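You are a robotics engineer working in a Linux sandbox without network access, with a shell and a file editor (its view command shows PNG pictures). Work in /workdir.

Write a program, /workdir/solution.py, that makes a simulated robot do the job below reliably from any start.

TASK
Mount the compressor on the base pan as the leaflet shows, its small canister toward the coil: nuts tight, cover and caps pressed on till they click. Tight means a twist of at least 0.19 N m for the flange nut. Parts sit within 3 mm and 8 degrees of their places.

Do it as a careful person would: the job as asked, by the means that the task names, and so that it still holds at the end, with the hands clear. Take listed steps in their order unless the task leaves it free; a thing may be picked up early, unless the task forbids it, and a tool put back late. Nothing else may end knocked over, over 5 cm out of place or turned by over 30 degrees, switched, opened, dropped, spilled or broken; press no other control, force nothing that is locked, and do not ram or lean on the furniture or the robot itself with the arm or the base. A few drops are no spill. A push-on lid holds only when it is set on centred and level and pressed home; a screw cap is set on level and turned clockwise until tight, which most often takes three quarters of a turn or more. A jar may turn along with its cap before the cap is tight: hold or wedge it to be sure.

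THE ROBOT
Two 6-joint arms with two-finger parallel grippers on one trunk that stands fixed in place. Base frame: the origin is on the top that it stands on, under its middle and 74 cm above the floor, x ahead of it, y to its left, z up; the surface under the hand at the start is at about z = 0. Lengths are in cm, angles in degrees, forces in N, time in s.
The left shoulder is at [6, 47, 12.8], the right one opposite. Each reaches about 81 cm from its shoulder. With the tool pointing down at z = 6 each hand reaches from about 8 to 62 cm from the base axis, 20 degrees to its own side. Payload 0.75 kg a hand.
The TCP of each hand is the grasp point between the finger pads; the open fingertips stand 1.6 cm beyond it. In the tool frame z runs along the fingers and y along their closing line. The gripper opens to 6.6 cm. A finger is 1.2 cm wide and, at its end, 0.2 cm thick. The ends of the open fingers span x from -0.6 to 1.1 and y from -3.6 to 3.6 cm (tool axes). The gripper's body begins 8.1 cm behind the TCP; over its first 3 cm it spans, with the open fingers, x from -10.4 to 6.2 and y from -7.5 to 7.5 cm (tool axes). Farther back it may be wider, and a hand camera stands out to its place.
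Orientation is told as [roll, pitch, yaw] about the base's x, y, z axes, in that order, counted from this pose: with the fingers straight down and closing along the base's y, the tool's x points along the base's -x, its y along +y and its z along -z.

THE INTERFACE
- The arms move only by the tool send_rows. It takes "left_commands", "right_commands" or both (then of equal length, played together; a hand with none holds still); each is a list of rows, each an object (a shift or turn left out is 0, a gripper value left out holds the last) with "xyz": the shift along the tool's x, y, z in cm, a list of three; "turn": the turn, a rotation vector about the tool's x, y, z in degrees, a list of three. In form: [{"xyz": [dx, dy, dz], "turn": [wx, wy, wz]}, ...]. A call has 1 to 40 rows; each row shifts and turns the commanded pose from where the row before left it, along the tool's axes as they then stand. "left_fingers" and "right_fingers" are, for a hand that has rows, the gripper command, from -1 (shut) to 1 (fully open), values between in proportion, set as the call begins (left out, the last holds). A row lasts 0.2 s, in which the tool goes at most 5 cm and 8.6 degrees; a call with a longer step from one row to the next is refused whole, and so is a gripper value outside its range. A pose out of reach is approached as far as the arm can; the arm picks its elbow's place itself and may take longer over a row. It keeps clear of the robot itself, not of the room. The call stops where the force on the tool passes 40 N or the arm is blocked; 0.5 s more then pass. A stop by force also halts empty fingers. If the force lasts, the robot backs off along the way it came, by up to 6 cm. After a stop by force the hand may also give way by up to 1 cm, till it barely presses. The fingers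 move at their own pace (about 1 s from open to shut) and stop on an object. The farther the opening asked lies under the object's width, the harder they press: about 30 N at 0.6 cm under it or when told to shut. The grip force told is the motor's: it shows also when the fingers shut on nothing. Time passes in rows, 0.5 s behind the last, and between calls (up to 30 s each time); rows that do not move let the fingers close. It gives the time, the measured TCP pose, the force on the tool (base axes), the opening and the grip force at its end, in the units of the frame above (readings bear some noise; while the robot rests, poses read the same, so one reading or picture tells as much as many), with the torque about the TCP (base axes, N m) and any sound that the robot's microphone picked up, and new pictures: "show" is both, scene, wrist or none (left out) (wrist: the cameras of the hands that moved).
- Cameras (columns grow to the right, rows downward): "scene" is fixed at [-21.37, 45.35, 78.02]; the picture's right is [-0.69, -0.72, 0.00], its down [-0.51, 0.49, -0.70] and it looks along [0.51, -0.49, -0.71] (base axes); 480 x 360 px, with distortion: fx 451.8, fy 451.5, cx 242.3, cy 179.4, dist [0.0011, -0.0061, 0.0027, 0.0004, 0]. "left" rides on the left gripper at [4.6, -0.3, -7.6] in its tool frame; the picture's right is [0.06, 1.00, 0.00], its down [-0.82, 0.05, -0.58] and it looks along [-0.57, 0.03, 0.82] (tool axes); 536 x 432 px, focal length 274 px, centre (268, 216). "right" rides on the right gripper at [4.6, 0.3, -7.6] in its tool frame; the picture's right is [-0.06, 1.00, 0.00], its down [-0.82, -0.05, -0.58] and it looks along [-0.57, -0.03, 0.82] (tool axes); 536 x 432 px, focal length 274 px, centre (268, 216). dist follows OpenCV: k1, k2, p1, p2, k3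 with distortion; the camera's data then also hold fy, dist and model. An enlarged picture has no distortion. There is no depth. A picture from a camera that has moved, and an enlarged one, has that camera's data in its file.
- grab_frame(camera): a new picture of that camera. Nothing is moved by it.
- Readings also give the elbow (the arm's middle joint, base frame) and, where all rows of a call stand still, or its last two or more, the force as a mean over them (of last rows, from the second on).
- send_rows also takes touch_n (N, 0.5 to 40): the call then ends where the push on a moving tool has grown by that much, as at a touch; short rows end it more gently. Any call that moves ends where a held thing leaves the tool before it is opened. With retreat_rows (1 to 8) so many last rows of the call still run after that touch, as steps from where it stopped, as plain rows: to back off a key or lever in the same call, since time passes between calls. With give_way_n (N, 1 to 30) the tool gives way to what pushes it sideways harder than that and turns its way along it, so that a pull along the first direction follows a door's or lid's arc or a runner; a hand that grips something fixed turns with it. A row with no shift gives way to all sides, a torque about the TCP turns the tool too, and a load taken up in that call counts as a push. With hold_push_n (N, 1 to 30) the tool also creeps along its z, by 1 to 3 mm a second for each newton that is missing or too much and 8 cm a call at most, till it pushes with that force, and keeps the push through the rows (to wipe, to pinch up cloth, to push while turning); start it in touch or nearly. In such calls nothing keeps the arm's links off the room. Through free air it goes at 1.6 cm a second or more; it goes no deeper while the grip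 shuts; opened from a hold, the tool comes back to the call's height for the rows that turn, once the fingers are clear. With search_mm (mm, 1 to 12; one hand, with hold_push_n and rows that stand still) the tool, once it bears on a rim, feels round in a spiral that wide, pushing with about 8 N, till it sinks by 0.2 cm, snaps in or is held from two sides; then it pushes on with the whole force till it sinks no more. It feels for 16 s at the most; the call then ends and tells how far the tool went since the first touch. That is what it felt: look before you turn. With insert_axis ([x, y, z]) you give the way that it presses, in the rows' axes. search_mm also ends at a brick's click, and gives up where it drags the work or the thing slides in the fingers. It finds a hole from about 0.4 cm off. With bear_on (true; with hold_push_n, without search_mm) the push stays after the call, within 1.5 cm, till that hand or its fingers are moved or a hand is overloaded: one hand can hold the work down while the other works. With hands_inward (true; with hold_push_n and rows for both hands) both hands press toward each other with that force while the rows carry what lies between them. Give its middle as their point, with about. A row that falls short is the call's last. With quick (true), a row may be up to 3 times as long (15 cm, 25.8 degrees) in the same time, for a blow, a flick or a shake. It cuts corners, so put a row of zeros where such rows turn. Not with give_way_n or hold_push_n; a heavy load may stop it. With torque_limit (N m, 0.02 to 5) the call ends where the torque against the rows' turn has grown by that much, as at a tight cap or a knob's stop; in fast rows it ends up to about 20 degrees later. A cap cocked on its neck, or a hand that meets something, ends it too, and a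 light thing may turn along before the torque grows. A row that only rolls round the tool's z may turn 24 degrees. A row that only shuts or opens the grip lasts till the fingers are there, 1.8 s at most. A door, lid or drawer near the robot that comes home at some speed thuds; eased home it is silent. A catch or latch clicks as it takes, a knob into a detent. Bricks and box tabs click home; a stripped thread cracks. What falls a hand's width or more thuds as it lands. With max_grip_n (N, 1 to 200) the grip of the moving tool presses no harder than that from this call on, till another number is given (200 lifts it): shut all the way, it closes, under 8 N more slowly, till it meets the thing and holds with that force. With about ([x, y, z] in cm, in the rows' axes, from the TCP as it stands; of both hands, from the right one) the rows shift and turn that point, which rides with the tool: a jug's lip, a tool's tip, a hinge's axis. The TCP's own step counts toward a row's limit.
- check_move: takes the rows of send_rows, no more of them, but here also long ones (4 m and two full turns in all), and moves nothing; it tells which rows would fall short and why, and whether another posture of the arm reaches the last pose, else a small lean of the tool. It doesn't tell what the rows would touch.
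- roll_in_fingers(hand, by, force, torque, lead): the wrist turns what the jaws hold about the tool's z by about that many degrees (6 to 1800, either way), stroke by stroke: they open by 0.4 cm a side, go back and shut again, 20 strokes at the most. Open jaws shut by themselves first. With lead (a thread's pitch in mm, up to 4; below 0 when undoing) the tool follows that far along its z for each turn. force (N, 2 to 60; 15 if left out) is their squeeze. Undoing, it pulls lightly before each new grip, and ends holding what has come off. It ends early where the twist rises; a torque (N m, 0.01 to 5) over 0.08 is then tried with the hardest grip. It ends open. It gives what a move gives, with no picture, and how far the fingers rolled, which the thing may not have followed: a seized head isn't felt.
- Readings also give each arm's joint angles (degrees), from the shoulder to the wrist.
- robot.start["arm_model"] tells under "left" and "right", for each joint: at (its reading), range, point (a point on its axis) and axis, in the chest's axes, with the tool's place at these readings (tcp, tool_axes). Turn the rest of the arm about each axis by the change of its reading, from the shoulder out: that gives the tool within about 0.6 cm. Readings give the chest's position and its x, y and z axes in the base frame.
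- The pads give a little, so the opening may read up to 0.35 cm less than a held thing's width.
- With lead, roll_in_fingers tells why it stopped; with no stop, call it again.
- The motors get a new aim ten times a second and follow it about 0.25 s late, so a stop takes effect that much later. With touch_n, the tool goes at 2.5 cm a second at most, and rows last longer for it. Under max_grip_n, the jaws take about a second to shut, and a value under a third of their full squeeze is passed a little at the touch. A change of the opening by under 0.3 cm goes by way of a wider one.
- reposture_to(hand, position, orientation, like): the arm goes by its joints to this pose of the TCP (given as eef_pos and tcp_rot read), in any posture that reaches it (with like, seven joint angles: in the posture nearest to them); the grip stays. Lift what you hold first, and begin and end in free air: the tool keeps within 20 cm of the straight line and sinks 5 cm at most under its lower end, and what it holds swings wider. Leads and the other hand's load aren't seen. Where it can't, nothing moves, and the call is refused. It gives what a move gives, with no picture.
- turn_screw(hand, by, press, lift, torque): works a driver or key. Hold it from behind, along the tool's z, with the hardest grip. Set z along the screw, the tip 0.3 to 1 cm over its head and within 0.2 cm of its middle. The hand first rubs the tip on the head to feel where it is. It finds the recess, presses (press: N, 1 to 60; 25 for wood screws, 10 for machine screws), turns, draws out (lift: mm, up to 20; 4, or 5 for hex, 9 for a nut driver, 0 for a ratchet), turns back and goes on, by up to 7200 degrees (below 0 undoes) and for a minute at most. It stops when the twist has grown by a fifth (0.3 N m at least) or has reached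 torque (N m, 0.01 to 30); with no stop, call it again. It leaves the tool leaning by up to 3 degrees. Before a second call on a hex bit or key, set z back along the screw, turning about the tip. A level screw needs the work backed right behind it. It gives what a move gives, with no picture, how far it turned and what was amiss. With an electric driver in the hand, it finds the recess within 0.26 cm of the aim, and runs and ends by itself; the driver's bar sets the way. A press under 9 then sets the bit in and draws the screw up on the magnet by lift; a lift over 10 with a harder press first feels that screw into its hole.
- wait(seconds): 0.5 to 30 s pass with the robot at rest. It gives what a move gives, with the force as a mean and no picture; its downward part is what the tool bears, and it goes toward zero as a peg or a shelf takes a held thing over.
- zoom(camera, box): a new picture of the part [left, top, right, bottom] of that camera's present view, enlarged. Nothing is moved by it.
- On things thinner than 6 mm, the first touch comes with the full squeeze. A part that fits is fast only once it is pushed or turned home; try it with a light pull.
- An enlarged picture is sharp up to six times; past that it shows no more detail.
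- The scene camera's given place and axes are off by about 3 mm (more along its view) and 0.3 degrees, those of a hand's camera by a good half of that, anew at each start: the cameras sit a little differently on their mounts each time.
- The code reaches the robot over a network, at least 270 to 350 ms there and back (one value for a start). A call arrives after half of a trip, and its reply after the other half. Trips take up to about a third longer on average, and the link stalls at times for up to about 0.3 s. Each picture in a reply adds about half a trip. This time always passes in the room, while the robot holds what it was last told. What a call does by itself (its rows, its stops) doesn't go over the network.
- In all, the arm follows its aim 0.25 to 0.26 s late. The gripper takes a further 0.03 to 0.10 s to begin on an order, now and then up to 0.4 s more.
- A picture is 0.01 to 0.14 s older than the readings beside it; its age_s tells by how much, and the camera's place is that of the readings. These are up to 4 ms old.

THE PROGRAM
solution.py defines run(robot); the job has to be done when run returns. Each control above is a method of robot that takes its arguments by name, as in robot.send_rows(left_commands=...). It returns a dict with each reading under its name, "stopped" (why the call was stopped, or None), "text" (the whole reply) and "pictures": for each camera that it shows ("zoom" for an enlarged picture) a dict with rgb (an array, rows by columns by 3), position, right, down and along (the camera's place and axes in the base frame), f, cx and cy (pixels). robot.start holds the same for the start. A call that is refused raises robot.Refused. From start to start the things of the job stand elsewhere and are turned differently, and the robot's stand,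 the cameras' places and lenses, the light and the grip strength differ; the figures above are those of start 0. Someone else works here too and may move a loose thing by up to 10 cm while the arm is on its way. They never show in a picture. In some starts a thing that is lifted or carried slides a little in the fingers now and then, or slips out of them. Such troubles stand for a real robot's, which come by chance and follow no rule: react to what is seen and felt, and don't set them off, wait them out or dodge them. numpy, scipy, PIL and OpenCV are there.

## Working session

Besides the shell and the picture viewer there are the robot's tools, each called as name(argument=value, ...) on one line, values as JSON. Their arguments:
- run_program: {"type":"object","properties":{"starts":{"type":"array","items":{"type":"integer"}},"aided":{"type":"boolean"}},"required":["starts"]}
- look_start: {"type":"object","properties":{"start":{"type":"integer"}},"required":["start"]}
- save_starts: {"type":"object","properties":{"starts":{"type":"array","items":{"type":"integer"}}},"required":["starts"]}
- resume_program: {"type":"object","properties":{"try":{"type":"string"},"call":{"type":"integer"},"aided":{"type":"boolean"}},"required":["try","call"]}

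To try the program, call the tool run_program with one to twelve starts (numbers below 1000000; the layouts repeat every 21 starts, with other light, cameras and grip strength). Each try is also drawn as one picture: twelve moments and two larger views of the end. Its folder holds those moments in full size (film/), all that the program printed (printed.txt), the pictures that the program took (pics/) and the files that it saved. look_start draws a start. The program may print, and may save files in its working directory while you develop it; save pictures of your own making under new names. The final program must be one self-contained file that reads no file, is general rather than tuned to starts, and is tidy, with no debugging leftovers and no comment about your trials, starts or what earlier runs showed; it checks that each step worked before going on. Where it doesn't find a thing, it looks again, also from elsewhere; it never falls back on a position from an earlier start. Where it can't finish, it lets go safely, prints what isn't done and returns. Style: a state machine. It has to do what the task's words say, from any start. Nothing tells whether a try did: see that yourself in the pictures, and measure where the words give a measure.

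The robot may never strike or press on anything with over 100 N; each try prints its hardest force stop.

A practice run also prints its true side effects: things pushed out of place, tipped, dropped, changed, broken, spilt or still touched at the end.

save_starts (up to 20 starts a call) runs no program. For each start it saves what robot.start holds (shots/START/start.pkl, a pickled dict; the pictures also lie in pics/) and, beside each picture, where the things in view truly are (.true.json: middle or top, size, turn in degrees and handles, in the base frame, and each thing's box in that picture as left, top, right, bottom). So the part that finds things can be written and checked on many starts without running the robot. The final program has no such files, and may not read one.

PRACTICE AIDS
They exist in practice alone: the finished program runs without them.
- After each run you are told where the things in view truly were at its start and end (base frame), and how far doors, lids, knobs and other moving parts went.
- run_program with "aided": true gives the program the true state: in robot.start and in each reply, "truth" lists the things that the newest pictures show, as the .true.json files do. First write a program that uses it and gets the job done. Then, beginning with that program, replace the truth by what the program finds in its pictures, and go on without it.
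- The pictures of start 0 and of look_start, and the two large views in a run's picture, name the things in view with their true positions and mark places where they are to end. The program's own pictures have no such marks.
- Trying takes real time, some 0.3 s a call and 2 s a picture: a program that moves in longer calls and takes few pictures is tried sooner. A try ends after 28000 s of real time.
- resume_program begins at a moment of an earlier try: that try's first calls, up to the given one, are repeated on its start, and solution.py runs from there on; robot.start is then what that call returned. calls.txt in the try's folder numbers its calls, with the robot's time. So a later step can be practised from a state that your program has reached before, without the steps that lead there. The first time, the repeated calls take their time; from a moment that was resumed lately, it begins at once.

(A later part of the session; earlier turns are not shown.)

```bash
cd /workdir && cat src/e_estimate.py src/f_scene.py
```

```text
# ---------------------------------------------------------------- calibration

@dataclass(eq=False)
class Mark:
    """A thing for as long as it stays in one place. Its spread tells how far it may be from where it was expected."""
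    pose: np.ndarray
    spread: tuple
    latest: Fit = None

    def __post_init__(self):
        self.expected = self.pose

    @property
    def seen(self):
        """The pose as the latest picture gives it, which is the most exact one near that picture's posture."""
        return self.pose if self.latest is None else self.latest.stance.camera @ self.latest.pose


class Calibration:
    """Finds the arms' errors and the marks' poses together, from all the fits so far."""

    def __init__(self, arms):
        self.arms, self.sightings, self.slots, self.size = arms, [], {}, 0
        for arm in arms:
            self.enter(arm, len(ERROR_SPREAD))
        self.solve()

    def enter(self, unknown, count):
        self.slots[unknown] = np.arange(self.size, self.size + count)
        self.size += count

    @staticmethod
    def wobble(pose):
        """The covariance of what the arms' errors leave unexplained of a pose in a camera's frame."""
        return np.diag(np.repeat([0.035 + 0.0015 * np.linalg.norm(pose[:3, 3]), 0.15], 3) ** 2)

    @staticmethod
    def slopes(stance, mark):
        return twice(stance.camera).T @ np.c_[-stance.arm.slopes(stance.joints, stance.load, mark.pose[:3, 3]), np.eye(6)]

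    def predict(self, view, mark):
        """A mark's pose in a view's camera, and its covariance."""
        if mark in self.slots:
            index = np.r_[self.slots[view.arm], self.slots[mark]]
            known = self.covariance[np.ix_(index, index)]
        else:
            index = self.slots[view.arm]
            known = block_diag(self.covariance[np.ix_(index, index)], np.diag(np.square(mark.spread)))
        pose, slopes = inverse(view.camera) @ mark.pose, self.slopes(view, mark)
        return pose, slopes @ known @ slopes.T + self.wobble(pose)

    def add(self, mark, fit):
        if mark not in self.slots:
            self.enter(mark, 6)
        covariance = np.linalg.inv(fit.normal + np.diag(np.repeat([0.1, 1e-3], 3)))
        weight = np.linalg.inv(covariance + self.wobble(fit.pose))
        self.sightings.append((mark, fit, covariance @ fit.right, weight))
        mark.latest = fit
        self.solve()

    def solve(self):
        marks = [unknown for unknown in self.slots if unknown not in self.arms]
        for doubt in (0, 0.1, 0.1):
            firmness = np.concatenate([ERROR_SPREAD] * len(self.arms) + [mark.spread for mark in marks]) ** -2.0
            strain = [-arm.errors for arm in self.arms] + [gap(mark.pose, mark.expected) for mark in marks]
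            normal, right = np.diag(firmness), firmness * np.concatenate(strain)
            for mark, fit, offset, weight in self.sightings:
                miss = gap(inverse(fit.stance.camera) @ mark.pose, fit.pose) + offset
                slopes, index = self.slopes(fit.stance, mark), np.r_[self.slots[fit.stance.arm], self.slots[mark]]
                weight = weight / (1 + doubt * miss @ weight @ miss)
                normal[np.ix_(index, index)] += slopes.T @ weight @ slopes
                right[index] += slopes.T @ weight @ miss
            self.covariance = np.linalg.inv(normal)
            step = self.covariance @ right
            for arm in self.arms:
                arm.errors = arm.errors + step[self.slots[arm]]
            for mark in marks:
                mark.pose = nudge(mark.pose, step[self.slots[mark]])


# ---------------------------------------------------------------- what is where

STANDING = (1.0, 1.0, 0.02, 0.2, 0.2)
IN_FINGERS = (0.25, 0.05, 0.2, 1.5, 3.0, 2.5)
GREYS = ("dark", "dim", "grey", "pale")
SHAKEN = (0.25, 0.25, 0.1, 0.2, 0.2, 1.0)
DRAGGED = (0.5, 0.5, 0.1, 0.3, 0.3, 3.5)
SHOVED = (2.5, 2.5, 0.1, 0.3, 0.3, 5.0)
SEATED = (0.3, 0.3, 0.2, 1.0, 1.0, 1.5)
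TOUCHED = (0.5, 0.5, 0.1, 0.5, 0.5, 7.0)


@dataclass(eq=False)
class Part:
    """A thing on the table. While a hand holds it, its grip is its pose in that tool's frame."""
    kind: Kind
    mark: Mark
    grip: np.ndarray = None
    seat: Seat = None
    real: bool = False
    touched: bool = False

    @property
    def pose(self):
        return self.mark.seen

    @property
    def middle(self):
        return apply(self.pose, (0, 0, self.kind.height / 2))

    def solids(self):
        pose = self.pose
        return [solid.at(pose) for solid in self.kind.shape.solids]


def on_mat(places, rim=0):
    return (np.abs(places[..., 0] - 27) < 38 - rim) & (np.abs(places[..., 1]) < 64 - rim)


TABLE = np.stack(np.meshgrid(np.arange(-10, 65), np.arange(-63, 64), 0.0, indexing="ij"), axis=-1)[:, :, 0]
SPOTS = TABLE.reshape(-1, 3)


def robot_solids():
    """The camera's pole and the feet of both arms."""
    pieces = [cylinder(5.6, 0, 5), cylinder(4.4, 5, 10), cylinder(1.9, 10, 90)]
    for x, y, _ in SHOULDERS.values():
        pieces += [cylinder(10.5, 0, 1.2, x, y), cylinder(7, 0, 17, x, y), box(x - 21, x, y - 7, y + 7, 0, 9)]
    return [Solid(piece) for piece in pieces]


def colours_of(view):
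    """A mask for each colour, with the white balance taken from the green mat."""
    rows, columns = np.mgrid[0:view.rgb.shape[0]:4, 0:view.rgb.shape[1]:4]
    some = view.smooth[::4, ::4]
    mat = on_mat(view.on_level(np.stack([columns, rows], axis=-1), 0)) & (view.clear[::4, ::4] > 0)
    mat &= (some[..., 1] > 1.12 * some[..., 0]) & (some[..., 1] > 0.9 * some[..., 2]) & (some[..., 1] > 60)
    balance = np.median(some[mat], axis=0) if mat.sum() > 100 else (118, 160, 139)
    red, green, blue = np.moveaxis(view.smooth / balance * (0.74, 1, 0.87), -1, 0)
    grey = (red > 0.84 * green) & (red < 1.2 * green) & (blue > 0.74 * green)
    black = np.maximum(red, blue) < 0.27
    return {"mat": (red < 0.84 * green) & (blue > 0.72 * green) & (blue < 1.05 * green) & (green > 0.38),
            "dark": black | (grey & (green < 0.64)),
            "dim": np.where(green < 0.64, 1, 0.5) * (black | grey),
            "grey": black | grey,
            "pale": grey & (green > 0.8),
            "red": (red > 1.4 * green) & (blue > 0.72 * green),
            "brass": (red > green) & (blue < 0.68 * green),
            "yellow": (red > 0.92 * green) & (blue < 0.8 * green) & (green > 0.4),
            "blue": (blue > 1.2 * green) & (blue > 1.5 * red) & (blue > 0.3)}


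def patches(view, colours, kind):
    """The places of the patches that have a kind's colour and size, each with a merit."""
    labels, _ = ndimage.label(ndimage.binary_closing(colours[kind.colour]) & (view.clear > 0))
    found = []
    for number, window in enumerate(ndimage.find_objects(labels), 1):
        window = tuple(slice(max(0, side.start - 7), side.stop + 7) for side in window)
        patch = labels[window] == number
        place = view.on_level(np.argwhere(patch).mean(axis=0)[::-1] + (window[1].start, window[0].start), 0.7 * kind.height)
        ray = apply(inverse(view.camera), place)
        size = patch.sum() * ray[2] ** 3 / np.linalg.norm(ray) / view.f ** 2 / (kind.width * kind.height)
        if patch.sum() < 8 or not 0.4 < size < 2.6 or not on_mat(place):
            continue
        distance = ndimage.distance_transform_edt(~patch)
        ground = colours["mat"] | (colours["grey"] & ~colours[kind.colour])
        alone = (ground[window] & (view.clear[window] > 0))[(distance > 4) & (distance < 7)].mean()
        if alone > (0.6 if kind.colour in GREYS else 0.3):
            merit = alone ** 3 * np.exp(-4 * np.log(size / 1.2) ** 2) * min(1, 40 / np.linalg.norm(ray)) ** 2
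            found.append((merit, place * (1, 1, 0)))
    return found


def share_of(views, colour, points):
    """For each row of points, the share of its clear sights in which it has a colour."""
    hits = sights = 0
    for view, colours in views:
        placed = apply(inverse(view.camera), points)
        pixels = view.project(placed)
        clear = (view.at(view.clear, pixels) > 0) & (placed[..., 2] > 3)
        hits, sights = hits + (clear * view.at(colours[colour], pixels)).mean(axis=-1), sights + clear.mean(axis=-1)
    return hits / (sights + 0.3)


def find_columns(views, colour, heights, radius, foot):
    """The likeliest poses on the mat for something that fills a column with a colour and has a grey foot."""
    shares = share_of(views, colour, SPOTS[:, None] + np.concatenate([circle(radius, z, count=5) for z in heights]))
    shares *= np.minimum(1, 0.3 + share_of(views, "grey", SPOTS[:, None] + circle(foot, 0.5, count=8))) * on_mat(SPOTS, 7)
    shares *= np.minimum(1, 0.5 + share_of(views, "mat", SPOTS[:, None] + circle(9, count=8)))
    while shares.max() > 0.35:
        near = np.linalg.norm(SPOTS - SPOTS[shares.argmax()], axis=1) < 4
        yield frame(SPOTS[near & (shares > 0.9 * shares.max())].mean(axis=0))
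        shares[near] = 0


def find_oblongs(views, depth, width, yaws):
    """The likeliest pose, if there is any, for a pale oblong that has the mat before it and at its ends."""
    paleness = share_of(views, "pale", TABLE[:, :, None]) - share_of(views, "mat", TABLE[:, :, None])
    offsets = np.moveaxis(np.mgrid[-27:28, -27:28, 0:1], 0, -1)[:, :, 0]
    found = [(0.35, [])]
    for yaw in yaws:
        x, y, _ = np.moveaxis(apply(turn(z=-yaw), offsets), -1, 0)
        level, abreast = np.abs(x) < depth / 2, np.abs(y) < width / 2
        zones = level & abreast, level & (np.abs(np.abs(y) - width / 2 - 2) < 2), abreast & (np.abs(x + depth / 2 + 1.5) < 1.5)
        kernel = sum(weight * zone / zone.sum() for weight, zone in zip((0.5, -0.25, -0.25), zones))
        scores = cv2.filter2D(paleness, -1, kernel, borderType=cv2.BORDER_CONSTANT)
        found.append((scores.max(), [upright(SPOTS[scores.argmax()], yaw)]))
    return max(found, key=lambda match: match[0])[1]


def mask(views, solids, margin):
    for (view, _), solid in itertools.product(views, solids):
        view.hide(apply(inverse(view.camera), swollen(solid.corners, margin)))


def solids_of(parts):
    return [solid for part in parts for solid in part.solids()]


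class Scene:
    """What is known of the things on the table, and the looking that keeps it true."""

    def __init__(self, arms):
        self.calibration = Calibration(arms)
        self.fixtures, self.parts, self.mirages = robot_solids(), [], defaultdict(list)
        self.bare, self.dropped = np.zeros((0, 3)), set()

    def the(self, kind):
        return next((part for part in self.parts if part.kind is kind), None)

    def knows(self, *kinds):
        """Whether things of these kinds have been made out by their edges."""
        return all(self.the(kind) and self.the(kind).real for kind in kinds)

    def loose(self, kind):
        return [part for part in self.parts if part.kind.name == kind.name and part.seat is None]

    def open_seats(self):
        return [seat for seat in SEATS if all(part.seat is not seat for part in self.parts)]

    def forget(self, part):
        self.parts.remove(part)
        if part.touched:
            self.dropped.add(part.kind.name)
        elif not part.real:
            self.mirages[part.kind].append(part.middle)

    def where(self, seat):
        return self.the(seat.host).pose @ seat.pose if seat.host else seat.pose

    def sits(self, part, seat):
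        """Whether a part is on a seat; a nut may be anywhere on its thread."""
        offset = apply(inverse(self.where(seat)), part.pose[:3, 3])
        return apart(offset, ORIGIN) < 0.35 and offset[2] < (seat.mouth if seat.threaded else min(0.6, 0.8 * seat.mouth))

    def solids(self, *without):
        return self.fixtures + solids_of(part for part in self.parts if part.grip is None and part not in without)

    def floor_at(self, place):
        """The height of the mat, the pan's floor or the rack at a place."""
        floors = [part.solids()[0] for part in self.parts if part.kind in (PAN, RACK)]
        under = [floor for floor in floors if floor.distance(np.r_[place[:2], floor.middle[2]]) < 0]
        return max([0.0] + [floor.corners[:, 2].max() for floor in under])

    def standing(self, kind, pose):
        """The mark for a thing that stands on whatever is under a pose."""
        pose = upright((*pose[:2, 3], self.floor_at(pose[:3, 3])), yaw_of(pose))
        return Mark(pose, STANDING + (8 if kind.period else 0.01 if kind.hold else 3,))

    def enter(self, kind, pose):
        self.parts.append(Part(kind, self.standing(kind, pose)))
        return self.parts[-1]

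    def view(self, arm, about=None, margin=0.0):
        """A new picture; it is enlarged around points in the camera's frame, if there are any."""
        (focal, centre, size), window = arm.lens, None
        if about is not None:
            pixels = centre + focal * about[:, :2] / np.maximum(about[:, 2:], 1)
            rim = margin * focal / np.maximum(about[:, 2:], 5)
            low, high = (pixels - rim).min(axis=0).clip(0, size), (pixels + rim).max(axis=0).clip(0, size)
            span = np.ceil(np.clip(((high - low) / size).max(), 1 / 6, 1) * size)
            corner = np.clip((low + high - span) // 2, 0, size - span)
            window = [int(value) for value in (*corner, *corner + span)]
        view = View(arm.picture(window), arm)
        for corners in finger_corners(arm.width):
            view.hide(apply(inverse(arm.mount), swollen(corners, 0.05)))
        return view

    @staticmethod
    def find_fingers(arm):
        """Finds the camera's true place on the hand from where the fingertips show."""
        covariance = np.diag([0.15, 0.15, 0.3, 0.2, 0.2, 0.2]) ** 2
        fit = View(arm.picture(), arm).fit(fingers_shape(arm.width), [inverse(arm.told_mount)], covariance)
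        if fit.quality > 0.7:
            arm.mount = inverse(fit.pose)

    def close_up(self, arm, kind, pose, margin):
        """A picture of a part at a pose in the tool's frame. Only a dark part is lost against the fingers behind it."""
        into_camera = inverse(arm.mount)
        view = self.view(arm, apply(into_camera @ pose, kind.shape.points), margin)
        if kind.colour not in (GROMMET.colour, COMPRESSOR.colour, NUT.colour):
            view.clear[2:-2, 2:-2] = 1
            view.blockers = [Solid(corners).at(into_camera) for corners in finger_corners(arm.width + 0.4)]
        return view

    @staticmethod
    def fit_near(view, kind, poses, spread):
        """Fits a part near some poses in the tool's frame."""
        into_camera = inverse(view.arm.mount)
        spread = twice(into_camera) @ spread
        return view.fit(kind.shape, [into_camera @ pose for pose in poses], spread @ spread.T)

    def find_held(self, arm):
        """Measures how the fingers hold a part, which may have slid in them; tells whether it was made out."""
        kind, grip = arm.held.kind, arm.held.grip
        view = self.close_up(arm, kind, grip, 0.9)
        fit = self.fit_near(view, kind, [grip], 0.6 * np.diag(IN_FINGERS))
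        if fit.quality < kind.least_quality + 0.25:
            slides = [grip @ shift(z=-slide) for slide in np.arange(0, min(2, kind.height / 2), 0.35)]
            fit = fit.or_better(self.fit_near(view, kind, slides, 1.5 * np.diag(IN_FINGERS)), 0.05)
        if fit.shows(kind):
            arm.held.grip = arm.mount @ fit.pose
        return fit.shows(kind)

    def find_on_stud(self, arm, nut, seat):
        """Measures a nut that stands between the open fingers, and takes the pan to have slid along with it."""
        into_tool = inverse(arm.tool)
        view = self.close_up(arm, NUT, into_tool @ nut.pose, 0.9)
        fit = self.fit_near(view, NUT, [into_tool @ nut.pose], twice(into_tool) * (0.3, 0.3, 0.15, 0.2, 0.2, 25))
        if fit.shows(NUT):
            pose = view.camera @ fit.pose
            nut.mark = Mark(upright(pose[:3, 3], yaw_of(pose)), SEATED)
            self.mount(drift=frame((pose - self.where(seat))[:3, 3] * (1, 1, 0)))
        return fit.shows(NUT)

    def mount(self, part=None, seat=None, drift=np.eye(4)):
        """Notes a part on its seat. All that is mounted rides on the pan, which may have been pushed a little."""
        if part:
            part.seat = seat
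        self.the(PAN).mark = Mark(drift @ self.the(PAN).pose, SHAKEN)
        for seat, part in itertools.product(SEATS, self.parts):
            if part.seat is seat:
                part.mark = Mark(self.where(seat), SEATED)

    def follow_pan(self, arm):
        """Measures where the pan has got to, by the compressor on it or by its own edges."""
        self.mount()
        view, pan, compressor = self.view(arm), self.the(PAN), self.the(COMPRESSOR)
        part = compressor if compressor and compressor.seat else pan
        before = part.pose
        for spread in (DRAGGED, SHOVED, DRAGGED):
            part.mark = Mark(part.pose, spread)
            pan.real = self.find(view, part)
            if pan.real and part.mark.latest.quality > part.kind.least_quality + 0.15:
                break
        after = upright((*part.pose[:2, 3], before[2, 3]), yaw_of(part.pose))
        self.mount(drift=np.eye(4) if part is pan else after @ inverse(before))

    def match(self, view, part, shape=None):
        """Fits a part to a picture near where it should be; gives the fit, and whether that has it turned otherwise."""
        kind, mark, into_camera = part.kind, part.mark, inverse(view.camera)
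        guess, covariance = self.calibration.predict(view, mark)
        step = 15 if mark.latest is None and mark.spread[5] >= 8 else 120 if kind is COMPRESSOR and not part.seat else 360
        guesses = [guess @ turn(z=yaw) for yaw in np.arange(0, max(1, kind.period), step)]
        view.blockers = [solid.at(into_camera) for solid in self.solids(part)]
        view.blockers += [solid.at(inverse(view.arm.mount) @ view.arm.held.grip) for solid in view.arm.held_solids()]
        fit = view.fit(shape or kind.shape, guesses, covariance, 4 if mark.latest and step == 360 else 8)
        if fit.quality < kind.least_quality + 0.1:
            freer = covariance + np.diag(np.repeat([0.4, 2.5], 3) ** 2)
            fit = fit.or_better(view.fit(shape or kind.shape, [fit.guess], freer), 0.1)
        return fit, fit.guess is not guesses[0]

    def find(self, view, part, shape=None):
        """Tells whether a picture shows a part near where it should be, and learns from that."""
        fit, turned = self.match(view, part, shape)
        if fit.shows(part.kind):
            if turned:
                part.mark = Mark(view.camera @ fit.guess, part.mark.spread)
            self.calibration.add(part.mark, fit)
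            part.real = True
        return fit.shows(part.kind)

    def find_any_way_up(self, views, part):
        """Replaces a part by the one, standing or fallen over, that suits some pictures best; tells whether any does."""
        def evidence(trial):
            return sum((fit.quality - 0.35) * fit.length for fit, _ in (self.match(view, trial) for view in views))

        self.parts.remove(part)
        trials = []
        for kind, view in itertools.product([part.kind] + FALLEN[part.kind], views):
            fit, _ = self.match(view, Part(kind, self.standing(kind, part.pose)))
            if fit.shows(kind):
                trials.append(Part(kind, Mark(self.standing(kind, view.camera @ fit.pose).pose, TOUCHED)))
        self.parts.append(max(trials, key=evidence, default=part))
        if not any([self.find(view, self.parts[-1]) for view in views]):
            self.forget(self.parts[-1])
            return False
        return True

    def view_of(self, arm, part, shape=None):
        points = apply(inverse(arm.tool @ arm.mount) @ part.pose, (shape or part.kind.shape).points)
        return self.view(arm, points, 0.8 if part.mark.latest else 0.8 + 2 * part.mark.spread[0])

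    def look(self, arm, part, shape=None):
        return self.find(self.view_of(arm, part, shape), part, shape)

    def find_pan(self, view):
        """Finds the pan by its blue coil, wherever it stands."""
        labels, count = ndimage.label(ndimage.binary_closing(colours_of(view)["blue"] & (view.clear > 0), iterations=2))
        if count:
            coil = view.on_level(np.argwhere(labels == np.bincount(labels.ravel())[1:].argmax() + 1)[:, ::-1], 4.5)
            known, self.parts = self.parts, [part for part in self.parts if part.kind is not PAN and not part.seat]
            for yaw in sorted(range(-90, 91, 10), key=abs):
                pose = upright(coil.mean(axis=0) * (1, 1, 0), yaw) @ shift(-8, 0, 0.28)
                pan = Part(PAN, Mark(pose, (2.5, 2.5, 0.01, 0.05, 0.05, 2)))
                if self.find(view, pan):
                    known = [pan] + [part for part in known if part.kind is not PAN]
                    break
            self.parts = known

    def confirm(self, views, kind, poses):
        """Enters a large thing at the first of some poses that its edges bear out, or else at the likeliest."""
        found = self.loose(kind)
        self.parts = [part for part in self.parts if part not in found]
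        poses = (pose for pose in poses if all(apart(pose[:3, 3], mirage) > 3 for mirage in self.mirages[kind]))
        for pose in itertools.islice(poses, 3):
            found.append(Part(kind, self.standing(kind, pose)))
            points = np.concatenate([(solid.corners + solid.middle) / 2 for solid in found[-1].solids()])
            for view, _ in sorted(views, key=lambda pair: -share_of([pair], kind.colour, points))[:3]:
                self.find(view, found[-1])
            if found[-1].real:
                break
        if found:
            self.parts.append(max(found, key=lambda part: part.real))

    def find_fixtures(self, views):
        """Notes the leaflet, the nut driver and the rack, to keep clear of them, and where the mat is bare."""
        if not len(self.bare):
            self.bare = SPOTS[(share_of(views, "mat", SPOTS[:, None]) > 0.5) & on_mat(SPOTS, 10)]
        if not self.knows(LEAFLET):
            self.confirm(views, LEAFLET, [pose @ shift(-2) for pose in find_oblongs(views, 3, 42, range(-44, 45, 2))])
            mask(views, solids_of(self.loose(LEAFLET)), 0.7)
        if not self.knows(DRIVER):
            self.confirm(views, DRIVER, find_columns(views, DRIVER.colour, (12, 13.5, 15, 16.5), 0.7, 2.2))
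            mask(views, solids_of(self.loose(DRIVER)), 0.7)
        if not self.knows(RACK):
            self.confirm(views, RACK, find_oblongs(views, 3.6, 15, range(-90, 90, 10)))

    def is_taken(self, kind, place):
        """Whether a patch at a place is accounted for."""
        if any(apart(place, mirage) < 2 for mirage in self.mirages[kind]):
            return True
        if kind in (COVER, PROTECTOR) and self.the(RACK) and self.the(RACK).solids()[0].distance(place) < 1:
            return True
        alike = GREYS if kind.colour in GREYS else (kind.colour,)
        return any(apart(place, part.middle) < (7.5 if part.kind is COMPRESSOR else part.kind.width / 2 + 1.2)
                   for part in self.parts if part.kind.colour in alike and part.kind.hold)

    def find_parts(self, views):
        """Enters the job's parts, as far as they are missing and the pictures show them."""
        if not self.the(COMPRESSOR):
            self.confirm(views, COMPRESSOR, find_columns(views, COMPRESSOR.colour, (1.5, 3.5, 5.5, 7.5), 1.9, 1.9))
            mask(views, solids_of(self.loose(COMPRESSOR)), 0.7)
        for kind in (COVER, GROMMET, NUT, PROTECTOR, BLUE_CAP, RED_CAP):
            found = [patch for view, colours in views for patch in patches(view, colours, kind)]
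            while len(self.loose(kind)) < sum(seat.kind is kind for seat in self.open_seats()):
                found = [patch for patch in found if not self.is_taken(kind, patch[1])]
                if not found:
                    break
                groups = [[patch for patch in found if apart(patch[1], place) < 1.8] for _, place in found]
                merits, places = zip(*max(groups, key=lambda group: sum(merit for merit, _ in group)))
                self.enter(kind, frame(np.average(places, axis=0, weights=merits)))

    def take_stock(self, views):
        """Enters all that is missing, as far as some pictures show it."""
        views = [(view, colours_of(view)) for view in views]
        if not self.knows(PAN):
            for view, _ in sorted(views, key=lambda pair: -np.sum(pair[1]["blue"] & (pair[0].clear > 0)))[:6]:
                self.find(view, self.the(PAN)) if self.knows(PAN) else self.find_pan(view)
            if any(part.seat for part in self.parts):
                self.mount()
        large = self.solids(*[part for part in self.parts if part.kind.height < 3 or not part.real])
        mask(views, [solid for solid in large if solid.middle[2] > 0.45 or not self.the(COMPRESSOR)], 0.3)
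        self.find_fixtures(views)
        self.find_parts(views)
```

```bash
cd /workdir && cat src/g_plan.py
```

```text
# ---------------------------------------------------------------- planning

LEANS = (-30, -20, -10, 0, 10, 20, 29, 36)
STROKES = (30, 40, 50, 60, 90, 120)
HAND_PIECES = (box(-1.9, 1.9, -7.5, 7.5, -9.4, -8.1), box(-3.4, 2.8, -7.5, 7.5, -12, -9.4), box(4.2, 6.4, -1.5, 1.5, -12, -6.7),
               box(-10.7, -3.4, -2.6, 2.6, -13.2, -9.3), cylinder(4.5, -22, -12))
HAND_SKIN = np.concatenate([skin(piece, 1.5) for piece in HAND_PIECES])
FINGER_SKIN = np.concatenate([skin(piece, spacing) for piece, spacing in zip(finger_corners(0.02), (0.55, 0.55, 1.2, 1.2))])


def grip_of(kind, yaw, lean):
    """A part's pose in the frame of a tool that is turned about it and leans about the closing line."""
    tool = turn(z=yaw) @ turn(y=180 + lean) @ frame(-PINCH)
    return inverse(shift(z=kind.hold - apply(tool, finger_corners(0)[0])[:, 2].min()) @ tool)


def opening_for(kind):
    return min(WIDEST, kind.width + 1.4)


def grip_yaws(kind, fine):
    """The turns with which the fingers may go round a part, each with its cost."""
    if kind is COMPRESSOR:
        return [(half + yaw, 0) for half in (0, 180) for yaw in range(-30, 31, 5 if fine else 15)]
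    if kind is NUT and fine:
        return [(yaw, abs(wrap(yaw, 60)) / 12) for yaw in range(0, 360, 5) if yaw % 60 != 30]
    return [(yaw, 0) for yaw in np.arange(0, 360, min(180, kind.period) or (5 if fine else 20))]


def seat_yaws(seat):
    """The turns with which a part may go onto a seat."""
    return np.arange(0, 360, seat.kind.period if seat.kind.period > 90 else 5 if seat.kind is NUT else 15)


def outlook(arm, x, y, yaw, lean):
    """The joint angles for a high pose on an arm's own side, from which its camera looks along a yaw."""
    side = np.sign(arm.shoulder[1])
    return arm.posture(upright((x, y * side, 30), yaw * side) @ turn(y=180), lean)


def home_of(arm):
    return outlook(arm, 28, 46, 0, 0)


@dataclass
class Plan:
    """Which arm takes a part, by which grip, and to which seat."""
    cost: float = np.inf
    part: Part = None
    arm: Arm = None
    grip: np.ndarray = None
    seat: Seat = None
    stroke: float = 0.0


def cheapest(plans):
    return min(plans, key=lambda plan: plan.cost, default=Plan())


class Room:
    """The free room among some solids, for a hand that is open to a width and may hold a part."""

    def __init__(self, solids, width, held=None, failures=()):
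        self.solids, self.failures = solids, failures
        self.middles, self.radii = np.array([s.middle for s in solids]), np.array([s.radius for s in solids])
        self.points = np.r_[HAND_SKIN, FINGER_SKIN + np.sign(FINGER_SKIN) * (0, width / 2, 0)]
        for solid in held.kind.shape.solids if held else ():
            self.points = np.r_[self.points, apply(held.grip, skin(solid.corners, 1.0))]
        self.needs = np.r_[0.05 + 0.04 * np.linalg.norm(self.points - PINCH, axis=1), np.full(16, 4.0)]

    def gaps(self, arm, joints):
        """The arm's distances from the table and from each solid near it, less what it needs for its errors."""
        frames = arm.true_frames(joints, arm.load)
        shoulder, elbow, wrist = (pose[:3, 3] for pose in frames[1:4])
        points = np.r_[apply(frames[-1], self.points), np.linspace((shoulder + 2 * elbow) / 3, elbow, 4), np.linspace(elbow, wrist, 12)]
        near = (points ** 2).sum(axis=1) - 2 * self.middles @ points.T < ((self.radii + 4) ** 2 - (self.middles ** 2).sum(axis=1))[:, None]
        gaps = [(solid.distance(points[some]) - self.needs[some]).min() for solid, some in zip(self.solids, near) if some.any()]
        return np.array(gaps + [(points[:, 2] - self.needs).min() + 0.2])

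    def cost(self, arm, tools):
        """How awkward the worst of some tool poses is: by the joints' limits, what stands near and what failed near it."""
        postures = np.array([arm.joints_for(tool) for tool in tools])
        spare = np.minimum((postures - JOINT_RANGE[0]) / (1, 1, 2.5, 1, 1, 1), JOINT_RANGE[1] - postures).min(axis=0)
        if spare.min() < 0 or np.ptp(postures, axis=0).max() > 150:
            return np.inf
        worst = 0
        for joints in postures:
            gaps = self.gaps(arm, joints)
            if gaps.min() < 0:
                return np.inf
            doubt = sum(np.exp(-np.sum((joints - failure.joints) ** 2) / 600) for failure in self.failures if failure.arm is arm)
            worst = max(worst, 2 * np.exp(-gaps / 0.35).sum() + doubt ** 2)
        return worst + np.sum((1, 1, 3, 1, 1, 1) * np.maximum(0, 1 - spare / 10) ** 2)

    def is_free(self, arm, path, margin):
        """Whether a path keeps a margin, or else at its ends at least the room that it has there."""
        places = np.array([joint_frames(joints)[-1][:3, 3] for joints in path]) * (0.5, 0.5, 0.1)
        ends = [self.gaps(arm, path[end]).min() - 0.25 + np.linalg.norm(places - places[end], axis=1) for end in (0, -1)]
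        return all(self.gaps(arm, joints).min() > min(margin, *need) for joints, *need in zip(path, *ends))

    def route(self, arm, goal, lowest):
        """Joint angles that lead up, across at the lowest free level and down to a goal."""
        def ladder(joints, level):
            tool = arm.true_frames(joints, arm.load)[-1]
            rise = max(0, level - tool[2, 3])
            lifts = np.linspace(0, rise, 1 + int(np.ceil(rise / 1.5)))[1:]
            return [joints] + [arm.posture(shift(z=lift) @ tool) for lift in lifts]

        def across(start, end):
            return list(np.linspace(start, end, 2 + int(np.abs((end - start) / (1.3, 1.3, 2, 4, 4, 7)).max())))

        for margin, detour, level in itertools.product((1.5, 0.6, 0.1, -0.15), (False, True), np.arange(lowest, 33, 2.5)):
            up, down = ladder(arm.joints, level), ladder(goal, level)[::-1]
            stops = [up[-1], *[home_of(arm)] * detour, down[0]]
            path = up + [joints for leg in zip(stops, stops[1:]) for joints in across(*leg)] + down
            if self.is_free(arm, path, margin):
                return path[1:]
        return None


class Planner:
    """Chooses how to move one part."""

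    def __init__(self, scene, arms, part, failures):
        self.scene, self.arms, self.part, self.kind = scene, arms, part, part.kind
        self.room = Room(scene.solids(part), opening_for(part.kind), failures=failures[1:])
        self.known = {}

    def placing(self, arm, grip, seat):
        """The cost of the best turn with which a gripped part can go onto a seat, and that turn."""
        poses, tool = [shift(z=z) @ self.scene.where(seat) for z in (0.15, seat.mouth + 1.5)], inverse(grip)
        return min((self.room.cost(arm, [pose @ turn(z=yaw) @ tool for pose in poses]), yaw) for yaw in seat_yaws(seat))

    def turning(self, seat, snug):
        """The best plan to turn a nut on its stud. Its grip is that in mid stroke; for a snug nut it is on two flats."""
        poses = [frame(self.scene.where(seat)[:3, 3] + z * UP, self.part.pose) for z in (0.05, seat.mouth + 1.5)]
        flat, some, plans = yaw_of(self.part.pose) - yaw_of(self.scene.where(seat)), slice(0, None, 12 if snug else 1), []
        for arm, lean in itertools.product(self.arms, LEANS):
            grips = [grip_of(NUT, yaw, lean) for yaw in range(0, 360, 5)]
            costs = [self.room.cost(arm, [pose @ inverse(grip) for pose in poses]) for grip in grips]
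            for stroke in (20,) if snug else STROKES:
                worst = ndimage.maximum_filter1d(costs, stroke // 5 + 1, mode="wrap")[some]
                cost = worst.min() + 240 / stroke + (lean - 10) ** 2 / (200 if snug else 800)
                grip = grips[some][worst.argmin()] @ upright((0, 0, 0.08 if snug else 0.2 - 0.003 * lean), -flat)
                plans.append(Plan(cost, self.part, arm, grip, seat, stroke))
        return cheapest(plans)

    def direct(self, pose, seat, fine=False):
        """The best plan to bring the part from a pose to a seat in one grip."""
        plans = []
        for arm, lean, (yaw, cost) in itertools.product(self.arms, LEANS, grip_yaws(self.kind, fine)):
            key = arm, seat, lean, yaw if self.kind.period == 360 else 0
            if self.known.get(key) == np.inf or apart(arm.shoulder, pose[:3, 3]) > 72:
                continue
            grip = grip_of(self.kind, yaw, lean)
            tool = pose @ inverse(grip)
            cost += self.room.cost(arm, [tool, shift(z=3) @ tool]) + (lean - 5) ** 2 / 800
            if cost < np.inf:
                    self.known[key] = self.placing(arm, grip_of(self.kind, key[3], lean), seat)[0]
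                cost += self.known[key] + np.abs(arm.joints_for(tool) - arm.joints).sum() / 1500
                plans.append(Plan(cost, self.part, arm, grip, seat))
        return cheapest(plans)

    def rests(self, arms):
        """Seats on some bare spots of the mat that these arms reach; for a fallen part they are tilted to right it."""
        spots, kind = self.scene.bare, self.kind
        reaches = np.array([np.linalg.norm((spots - arm.shoulder)[:, :2], axis=1) for arm in arms])
        room = np.min([solid.distance(spots + height * UP) for solid in self.room.solids for height in (0.2, 3)], axis=0)
        room -= np.linalg.norm(kind.shape.points[:, :2], axis=1).max()
        costs = np.where(room > 0.7, np.abs(reaches - 40).max(axis=0).clip(5) / 4 + 4 * np.exp(-room / 1.5), np.inf)
        found = []
        while len(found) < 3 and costs.min(initial=np.inf) < np.inf:
            found.append(spots[costs.argmin()])
            costs[np.linalg.norm(spots - found[-1], axis=1) < 5] = np.inf
        yaws = range(0, 360 if kind.righting else int(kind.period) if kind.period > 90 else 1, 30)
        return [Seat(kind, None, upright(spot, yaw) @ kind.tilted(kind.righting)) for spot in found for yaw in yaws]

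    def parking(self, arm):
        """The best plan to set a held part down on the mat."""
        grip = self.part.grip
        return cheapest([Plan(self.placing(arm, grip, rest)[0], self.part, arm, grip, rest) for rest in self.rests([arm])])

    def plan(self, seat, fine=False):
        """The best plan for a seat; it leads to a rest on the mat for a fallen part, or if that makes the way much easier."""
        if self.kind.righting:
            return cheapest([self.direct(self.part.pose, rest) for arm in self.arms for rest in self.rests([arm])])
        best = self.direct(self.part.pose, seat, fine)
        for arms in (self.arms, self.arms[:1], self.arms[1:]):
            for rest in self.rests(arms) if best.cost > (3 if arms is self.arms else 9) else ():
                onward = self.direct(rest.pose, seat)
                if onward.cost + 1.5 < best.cost:
                    relay = self.direct(self.part.pose, rest, fine)
                    relay.cost += onward.cost + 1.5
                    best = cheapest([best, relay])
        return best if fine or best.cost < 9 else self.plan(seat, True)

    def viewpoint(self, arm, seat, tool):
        """A pose beside a tool pose from which the camera sees the seat past the held part."""
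        landmark, host = seat.landmark, self.scene.the(seat.host).pose
        screens = [solid.at(self.part.grip) for solid in self.kind.shape.solids] + [Solid(c) for c in finger_corners(arm.width)]
        weights = np.exp(-np.linalg.norm(landmark.points - apply(seat.pose, seat.mouth * UP), axis=1) / 2)
        room, options = Room(self.room.solids, arm.width, self.part, self.room.failures), []
        for way in np.r_[[ORIGIN], circle(1.5, count=8), circle(2.5, count=8), circle(3.5, count=8)]:
            pose = frame(way) @ tool
            points = apply(inverse(pose) @ host, landmark.points)
            rays = apply(inverse(arm.mount), points)
            seen = (np.abs(rays[:, :2] / rays[:, 2:]) < (0.9, 0.72)).all(axis=1)
            seen &= ~np.any([screen.hides(points, arm.mount[:3, 3], 0.35) for screen in screens], axis=0)
            cost = self.room.cost(arm, [pose]) + 0.3 * room.cost(arm, [frame(way * share) @ tool for share in (0.25, 0.5, 0.75, 1)])
            options.append((cost + 0.3 * np.linalg.norm(way) - 6 * np.average(seen, weights=weights), pose))
        return min(options, key=lambda option: option[0])[1]
```

```bash
cd /workdir && cat src/h_job.py
```

```text
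# ---------------------------------------------------------------- the job

OUTLOOKS = ((30, 42, 10, 0), (33, 40, 170, 15), (22, 20, -70, 5), (16, 10, -15, 15), (38, 14, -150, 25))
HIGH, LOW = 16.0, 5.5
PATIENCE = 12
SNUG, TIGHT, UTMOST = 0.1, 0.21, 0.28  # twists in N m
AJAR = NUT.width + 1


class Setback(Exception):
    """A step did not work out."""


class Job:
    """The state machine. Each state is a method that returns the next one."""

    def __init__(self, robot):
        self.robot, self.arms = robot, [Arm(robot, hand) for hand in HANDS]
        self.scene = Scene(self.arms)
        self.arm, self.part, self.goal, self.plan, self.yaw = self.arms[0], None, SEATS[0], None, 0.0
        self.started, self.snug, self.berth, self.regrip, self.trim = None, False, None, False, 0.0
        self.counts, self.failures, self.aim = Counter(), defaultdict(list), self.arm.joints

    def run(self):
        state = self.survey
        while state:
            state = self.step(state)

    def step(self, state):
        try:
            return state()
        except (Setback, self.robot.Refused) as setback:
            print(f"{self.goal.kind.name}, {state.__name__}: {setback}")
            self.failures[self.goal].append(Stance(self.arm, self.aim, self.arm.load))
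            return self.recover if self.setbacks < PATIENCE + 3 else self.finish

    # ------------------------------------------------------------ what several states share

    def count(self, event, amount=1):
        """Counts an event; gives how much of it came before at the present seat."""
        self.counts[self.goal, event] += amount
        return self.counts[self.goal, event] - amount

    @property
    def setbacks(self):
        return len(self.failures[self.goal])

    @property
    def target(self):
        return self.scene.where(self.plan.seat) @ turn(z=self.yaw)

    def planner(self, part=None):
        return Planner(self.scene, self.arms, part or self.part, self.failures[self.goal])

    def adopt(self, plan):
        if plan.cost == np.inf:
            raise Setback("no hand has the reach and the room for it")
        self.plan, self.part = plan, plan.part

    def travel(self, goal, lowest):
        """Goes to some joint angles; after each stop on the way it goes higher."""
        self.aim, lowest = goal, lowest + min(self.count("stops", 0), 2) * 8 * (lowest > 0)
        path = Room(self.scene.solids(), self.arm.width, self.arm.held).route(self.arm, goal, lowest)
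        if path is None:
            raise Setback("there is no free way")
        arrived = self.arm.follow(path)
        if self.arm.held and not self.arm.holds:
            raise Setback("the part has slipped out of the fingers")
        if not arrived:
            self.count("stops")
            raise Setback("the arm was stopped on its way")

    def travel_to(self, tool, lowest=HIGH):
        near = apart(tool[:3, 3], self.arm.tool[:3, 3]) < 5
        self.travel(self.arm.posture(tool), 0.0 if near else lowest)

    def use(self, arm):
        if arm is not self.arm:
            self.travel(home_of(self.arm), HIGH)
        self.arm = arm

    def spread(self, width):
        """Moves the empty fingers toward a width, as far as there is room."""
        arm, solids = self.arm, self.scene.solids()
        widths = np.linspace(arm.width, width, 1 + round(abs(width - arm.width) / 0.6))
        gaps = np.array([Room(solids, width).gaps(arm, arm.joints).min() for width in widths])
        free = np.cumprod(gaps > min(0.5, gaps[0] - 0.05)).sum()
        if free > 1:
            arm.open(widths[free - 1])

    def glances(self):
        """Pauses for a look from where the hand is, and then from higher up and other sides."""
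        yield
        tool, room = self.arm.tool, Room(self.scene.solids(), self.arm.width, self.arm.held)
        for lift, yaw in ((1.5, 30), (1.5, -30), (3, 0)):
            pose = nudge(tool, np.r_[lift * UP, yaw * UP])
            if room.cost(self.arm, [pose]) < np.inf:
                self.travel_to(pose)
                yield

    def measure_grip(self):
        """Makes sure that the fingers hold the part; tells whether it could also be seen how."""
        seen = self.scene.find_held(self.arm)
        if not self.arm.holds:
            raise Setback("the part has left the fingers")
        return seen

    def gripped(self):
        """Whether the fingers have shut on the part as meant. If not, the next grip is made higher or lower."""
        excess = self.arm.width - self.part.kind.width
        if -0.45 < excess < 0.1:
            return True
        self.trim = np.clip(self.trim + 0.08 * np.sign(excess), -0.16, 0.24)
        return False

    def overlook(self):
        """Rises for a look at the whole pan, which is loose."""
        arm, middle = self.arm, self.scene.the(PAN).middle
        tool = upright((*middle[:2], 22), bearing(middle - arm.shoulder)) @ shift(-4) @ turn(y=180)
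        arm.rise(3)
        self.travel_to(tool)
        if not arm.held:
            self.spread(WIDEST)
        self.scene.follow_pan(arm)

    def complete(self):
        self.scene.mount(self.part, self.goal)
        self.snug, self.trim = False, 0.0
        return self.choose

    # ------------------------------------------------------------ turning a nut

    @property
    def hub(self):
        return self.part.pose[:3, 3] + self.trim * UP

    def wrench(self, angle, offset=ORIGIN):
        """The tool's pose at an angle of its stroke about the nut."""
        return frame(self.hub + offset, self.target) @ turn(z=angle) @ inverse(self.plan.grip)

    def swing(self, end, width, step=7.5, pull=ORIGIN, **options):
        """Sets the fingers to a width and then turns the hand about the stud."""
        arm = self.arm
        start = yaw_of(inverse(self.target) @ arm.tool @ self.plan.grip)
        shares = np.linspace(0, 1, 2 + int(abs(end - start) / step))[1:]
        path = [arm.joints_for(self.wrench(start + share * (end - start), share * pull)) for share in shares]
        arm.follow([arm.joints] * 2 + path, width=width, **options)
        arm.lead = arm.slack

    def measure_nut(self):
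        if not self.scene.find_on_stud(self.arm, self.part, self.goal):
            raise Setback("the nut is not between the fingers")

    def centre(self, leeway):
        way = self.hub - apply(self.arm.tool, self.plan.grip[:3, 3])
        if np.linalg.norm(way) > leeway:
            self.arm.glide(0.8 * way)

    def stroke(self, look):
        """Makes one stroke with the nut, drawing the pan toward its berth; tells whether the nut resisted."""
        arm, half = self.arm, self.plan.stroke / 2
        self.swing(half, AJAR)
        if look:
            self.measure_nut()
        self.centre(0.25)
        pull = np.clip(0.25 * ((self.berth @ self.goal.pose)[:3, 3] - self.hub), -0.4, 0.4) * (1, 1, 0)
        self.swing(-half, 0, pull=pull, torque_limit=min(UTMOST, SNUG + 0.03 * self.count("false alarms", 0)))
        if not self.gripped() and abs(arm.width - NUT.width) > 0.4:
            raise Setback("the fingers missed the nut")
        self.count("degrees", self.plan.stroke)
        return arm.resisted

    def replan(self, snug):
        """Leaves the nut, to come back with a grip that suits it better."""
        self.swing(0, AJAR)
        self.snug, self.trim = snug, 0.0
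        self.measure_nut()
        self.overlook()
        return self.straddle

    # ------------------------------------------------------------ states

    def survey(self):
        """Calibrates the hands' cameras and finds the things on the table."""
        scene, views = self.scene, []
        for arm in self.arms:
            arm.follow([arm.joints - (0, 8, 0, 0, 0, 0), home_of(arm)])
            arm.open(WIDEST, show="wrist")
            arm.read_mount()
        for arm in self.arms:
            for place in OUTLOOKS:
                if arm.mount is arm.told_mount:
                    scene.find_fingers(arm)
                arm.follow([outlook(arm, *place)])
                views.append(scene.view(arm))
            arm.follow([home_of(arm)])
        scene.take_stock(views)
        return self.choose

    def search(self):
        """Looks over one half of the table for what is missing, each time from other sides."""
        rounds, views = self.count("searches"), []
        if rounds >= PATIENCE:
            return self.finish
        if rounds == PATIENCE // 2:
            self.scene.mirages.clear()
        self.use(self.arms[self.arm is self.arms[0]] if rounds else self.arm)
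        for x, y, yaw, lean in OUTLOOKS + ((27, 2, 0, 20),):
            with suppress(Setback):
                self.travel(outlook(self.arm, x, y, yaw + 110 * (rounds // 2), lean), HIGH)
                self.spread(WIDEST)
                views.append(self.scene.view(self.arm))
        self.scene.take_stock(views)
        return self.choose

    def choose(self):
        """Takes the leaflet's next step and the part that is easiest to bring there."""
        scene = self.scene
        self.goal = next(iter(scene.open_seats()), self.goal)
        if not scene.open_seats() or self.setbacks >= PATIENCE:
            return self.finish
        parts = scene.loose(self.goal.kind)
        if not (parts and scene.knows(PAN) and scene.the(COMPRESSOR)):
            return self.search
        if self.goal is SEATS[0] and not scene.knows(DRIVER, LEAFLET) and self.count("searches", 0) < 2:
            return self.search
        if self.started in parts:
            return self.straddle
        plan = cheapest([self.planner(part).plan(self.goal) for part in parts])
        for part in parts if plan.cost == np.inf else ():
            scene.forget(part)
        self.adopt(plan)
        return self.approach

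    def approach(self):
        """Goes over the part and measures it, till the plan for it holds."""
        self.use(self.plan.arm)
        arm, part = self.arm, self.part
        above = shift(z=max(6, part.kind.height - part.kind.hold + 2))
        hover = above @ part.pose @ inverse(self.plan.grip)
        self.spread(min(arm.width, opening_for(part.kind)))
        self.travel_to(hover)
        self.spread(WIDEST)
        if part.kind in FALLEN and part.kind.name in self.scene.dropped and not part.real:
            return self.inspect
        if not any(self.scene.look(arm, part) for _ in self.glances()):
            self.scene.forget(part)
            raise Setback("the part is not where it was seen")
        self.adopt(self.planner().plan(self.goal))
        change = gap(hover, above @ part.pose @ inverse(self.plan.grip))
        settled = self.plan.arm is arm and np.linalg.norm(change / np.repeat([2, 12], 3)) < 1
        return self.grasp if settled or self.count("approaches") % 4 == 3 else self.approach

    def inspect(self):
        """Looks at a part from all round, to see whether it has fallen over."""
        arm, part, views = self.arm, self.part, []
        room = Room(self.scene.solids(), arm.width)
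        for yaw in range(-144, 180, 72):
            facing = upright(part.middle, bearing(part.middle - arm.shoulder) + yaw) @ turn(y=180)
            postures = [arm.posture(facing @ shift(0.5 * height, 0, -height)) for height in (6, 10, 14, 18)]
            for posture in [posture for posture in postures if room.gaps(arm, posture).min() > 1][:1]:
                self.travel(posture, LOW)
                views.append(self.scene.view_of(arm, part))
        if not self.scene.find_any_way_up(views, part):
            raise Setback("the part is not where it was seen")
        return self.choose

    def grasp(self):
        self.use(self.plan.arm)
        arm, part, grip = self.arm, self.part, self.plan.grip
        above = min(part.kind.height - part.kind.hold, 2.6) + 0.7
        arm.open(opening_for(part.kind))
        self.travel_to(shift(z=above + 0.5) @ part.pose @ inverse(grip))
        if not self.scene.look(arm, part):
            raise Setback("the part is not under the hand")
        pinch = apply(part.pose @ inverse(grip), PINCH) + self.trim * UP
        pose, part.mark, part.touched = part.pose, Mark(part.pose, TOUCHED), True
        arm.bring(PINCH, pinch + (above + 0.4) * UP)
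        if arm.lower(PINCH, pinch, 0.45) > 0.25 or apart(apply(arm.tool, PINCH), pinch) > 0.25:
            raise Setback("the fingers did not get round the part")
        arm.open(0)
        if not self.gripped():
            raise Setback("the fingers missed the part")
        part.grip, arm.held = inverse(arm.tool) @ pose, part
        part.grip[1, 3] = 0
        self.measure_grip()
        return self.carry

    def carry(self):
        arm, part = self.arm, self.part
        arm.load = part.kind.load
        arm.rise(2.5)
        self.measure_grip()
        planner = self.planner()
        if self.regrip or planner.placing(arm, part.grip, self.plan.seat)[0] == np.inf:
            self.regrip = False
            self.adopt(planner.parking(arm))
        seat = self.plan.seat
        self.yaw = planner.placing(arm, part.grip, seat)[1]
        tool = shift(z=seat.mouth + 1.5) @ self.target @ inverse(part.grip)
        self.travel_to(planner.viewpoint(arm, seat, tool) if seat.host else tool, LOW + part.kind.hold)
        return self.align

    def align(self):
        """Measures the part and its seat from close by, and turns the part to suit."""
        scene, arm, part, seat = self.scene, self.arm, self.part, self.plan.seat
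        for _ in range(4):
            if seat.host and not any(scene.look(arm, scene.the(seat.host), seat.landmark) for _ in self.glances()):
                self.overlook()
                raise Setback("the seat is not where it was seen")
            if not self.measure_grip() and seat.host:
                raise Setback("the part does not show in the fingers")
            pose = arm.tool @ part.grip
            miss = gap(pose, self.target)[3:]
            if np.linalg.norm(miss / (1.5, 1.5, 0.5 if part.kind is COMPRESSOR else 1.5)) < 1:
                break
            arm.follow(arm.line(arm.tool, frame(pose[:3, 3], self.target) @ inverse(part.grip)))
        return self.insert if seat.host else self.park

    def park(self):
        """Lowers the part till the mat bears it, and leaves it there."""
        arm, part = self.arm, self.part
        arm.lower(part.grip[:3, 3], self.target[:3, 3] - 0.7 * UP, 0.3, 0.3)
        arm.relax()
        part.mark = self.scene.standing(self.goal.kind, arm.tool @ part.grip @ shift(z=part.kind.height / 2))
        part.kind, part.real = self.goal.kind, part.kind is self.goal.kind
        arm.let_go(opening_for(part.kind))
        arm.rise(3)
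        if self.count("rests") > 3:
            raise Setback("the part has been set down again and again")
        return self.choose

    def insert(self):
        """Lowers the part onto its seat. Where it was held up at the mouth twice, it is tried close beside."""
        arm, seat, point, tries = self.arm, self.plan.seat, self.part.grip[:3, 3], self.count("insertions")
        place = self.target[:3, 3] + circle(0.1 * (tries > 1 and not seat.threaded), count=5)[2 * tries % 5]
        inside, arm.clicked = max(0, seat.mouth - 0.5), False
        arm.bring(point, place + (seat.mouth + 1.2) * UP)
        arm.lower(point, place + (seat.mouth + 0.3) * UP)
        if inside + arm.lower(point, place + inside * UP, 0.2) > seat.mouth - 0.12:
            raise Setback("the part does not go onto its seat")
        if seat.threaded and apart(apply(arm.tool, point), self.target[:3, 3]) > 0.15:
            raise Setback("the nut has come down beside the middle of its stud")
        if not seat.threaded and arm.lower(point, place - 0.1 * UP, 0.3, 0.05) > 0.5 and not seat.clicks:
            raise Setback("the part does not go down")
        return self.press if seat.clicks else self.release

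    def press(self):
        for force in (8, 12, 16, 20):
            self.arm.push(self.part.grip[:3, 3], -force * UP)
            if self.arm.clicked:
                return self.release
        raise Setback("the part does not click")

    def release(self):
        arm, part, seat = self.arm, self.part, self.plan.seat
        arm.push(part.grip[:3, 3], -2 * seat.clicks * UP)
        part.mark = Mark(shift(z=seat.threaded * THREAD) @ self.target, SEATED)
        arm.let_go(opening_for(part.kind))
        arm.rise(3)
        return self.check

    def check(self):
        """Makes sure that the part has stayed on its seat: by ear if it clicked, else by eye."""
        scene, arm, part, seat = self.scene, self.arm, self.part, self.plan.seat
        for _ in self.glances():
            if seat.host is COMPRESSOR and not seat.clicks:
                scene.look(arm, scene.the(COMPRESSOR), seat.landmark)
            if arm.clicked if seat.clicks else scene.look(arm, part) and scene.sits(part, seat):
                break
        else:
            raise Setback("the part is not on its seat")
        if not seat.threaded:
            return self.complete()
        self.started, self.trim = part, 0.0
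        if self.berth is None:
            self.berth = scene.the(PAN).pose
        return self.straddle

    def straddle(self):
        """Brings the open fingers round a nut that sits on its stud."""
        self.adopt(self.planner(self.started).turning(self.goal, self.snug))
        self.use(self.plan.arm)
        arm, nut, point, self.yaw = self.arm, self.part, self.plan.grip[:3, 3], 0.0
        arm.open(opening_for(NUT))
        self.travel_to(self.wrench(0, 1.7 * UP))
        if not self.scene.find_on_stud(arm, nut, self.goal):
            if not any(self.scene.look(arm, nut) for _ in self.glances()) and self.count("misses") % 3 == 2:
                self.scene.forget(nut)
            raise Setback("the nut does not show on its stud")
        arm.bring(point, self.hub + 1.4 * UP)
        if arm.lower(point, self.hub, 0.45) > 0.3:
            raise Setback("the fingers did not get round the nut")
        return self.tighten if self.snug else self.run_down

    def run_down(self):
        """Turns the nut down its stud by a few strokes, or till it resists twice in a row."""
        for number in range(5):
            if self.stroke(look=number == 0) and self.stroke(look=True):
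                return self.replan(snug=True)
        if self.count("degrees", 0) > 2400 + 400 * self.count("false alarms", 0):
            return self.replan(snug=True)
        return self.run_down

    def tighten(self):
        """Twists the nut by two flats while bearing down on it; it is tight once it has twice withstood the full twist."""
        arm, nut, grip = self.arm, self.part, self.plan.grip
        self.measure_nut()
        before, twists = yaw_of(nut.pose), self.count("twists")
        flat = wrap(before - bearing(self.wrench(0)[:3, 1]) + 90, NUT.period)
        self.swing(flat + 12, AJAR)
        self.swing(flat + 2, AJAR, 2)
        friction = np.mean([arm.rest().twist for _ in range(3)])
        self.centre(0.12)
        self.centre(0.12)
        arm.open(0)
        gripped, arm.lead = self.gripped(), arm.slack
        if gripped:
            arm.push(grip[:3, 3], -min(12 + 2 * twists, 18) * UP)
            arm.spin(grip, -13, torque_limit=UTMOST)
        twist = UTMOST if arm.resisted else gripped * (arm.twist - friction)
        arm.relax()
        self.swing(flat, AJAR)
        self.measure_nut()
        yielded = wrap(before - yaw_of(nut.pose), NUT.period) > 6
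        if twist >= (UTMOST if yielded else TIGHT) and self.count("full twists"):
            self.overlook()
            return self.complete()
        if twists % 8 == 7:
            raise Setback("the nut does not come tight")
        loose = yielded and twist < TIGHT
        self.count("false alarms", loose)
        return self.replan(snug=not loose) if yielded or twists % 4 == 3 else self.tighten

    def recover(self):
        """Frees the hand after a setback. A part that it still holds is tried again, or set down for a new grip."""
        scene, arm = self.scene, self.arm
        arm.relax()
        if scene.the(PAN):
            scene.mount()
        if arm.holds:
            self.regrip = self.count("retries") % 3 == 2 or self.setbacks >= PATIENCE
            return self.carry
        if arm.held:
            scene.forget(arm.held)
        arm.let_go(np.clip(arm.width + 1.2, AJAR, WIDEST))
        arm.rise(3)
        return self.choose

    def finish(self):
        """Tells what is not done, sets down what is still held, and takes the hand away."""
        arm = self.arm
        for seat in self.scene.open_seats():
            print(f"Not done: {seat.kind.name}")
        with suppress(Setback, self.robot.Refused):
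            if arm.holds:
                point = arm.held.grip[:3, 3]
                arm.lower(point, apply(arm.tool, point) * (1, 1, 0), 0.45)
            arm.let_go(min(WIDEST, arm.width + 1.2))
            self.travel(home_of(arm), HIGH)


def run(robot):
    Job(robot).run()
```

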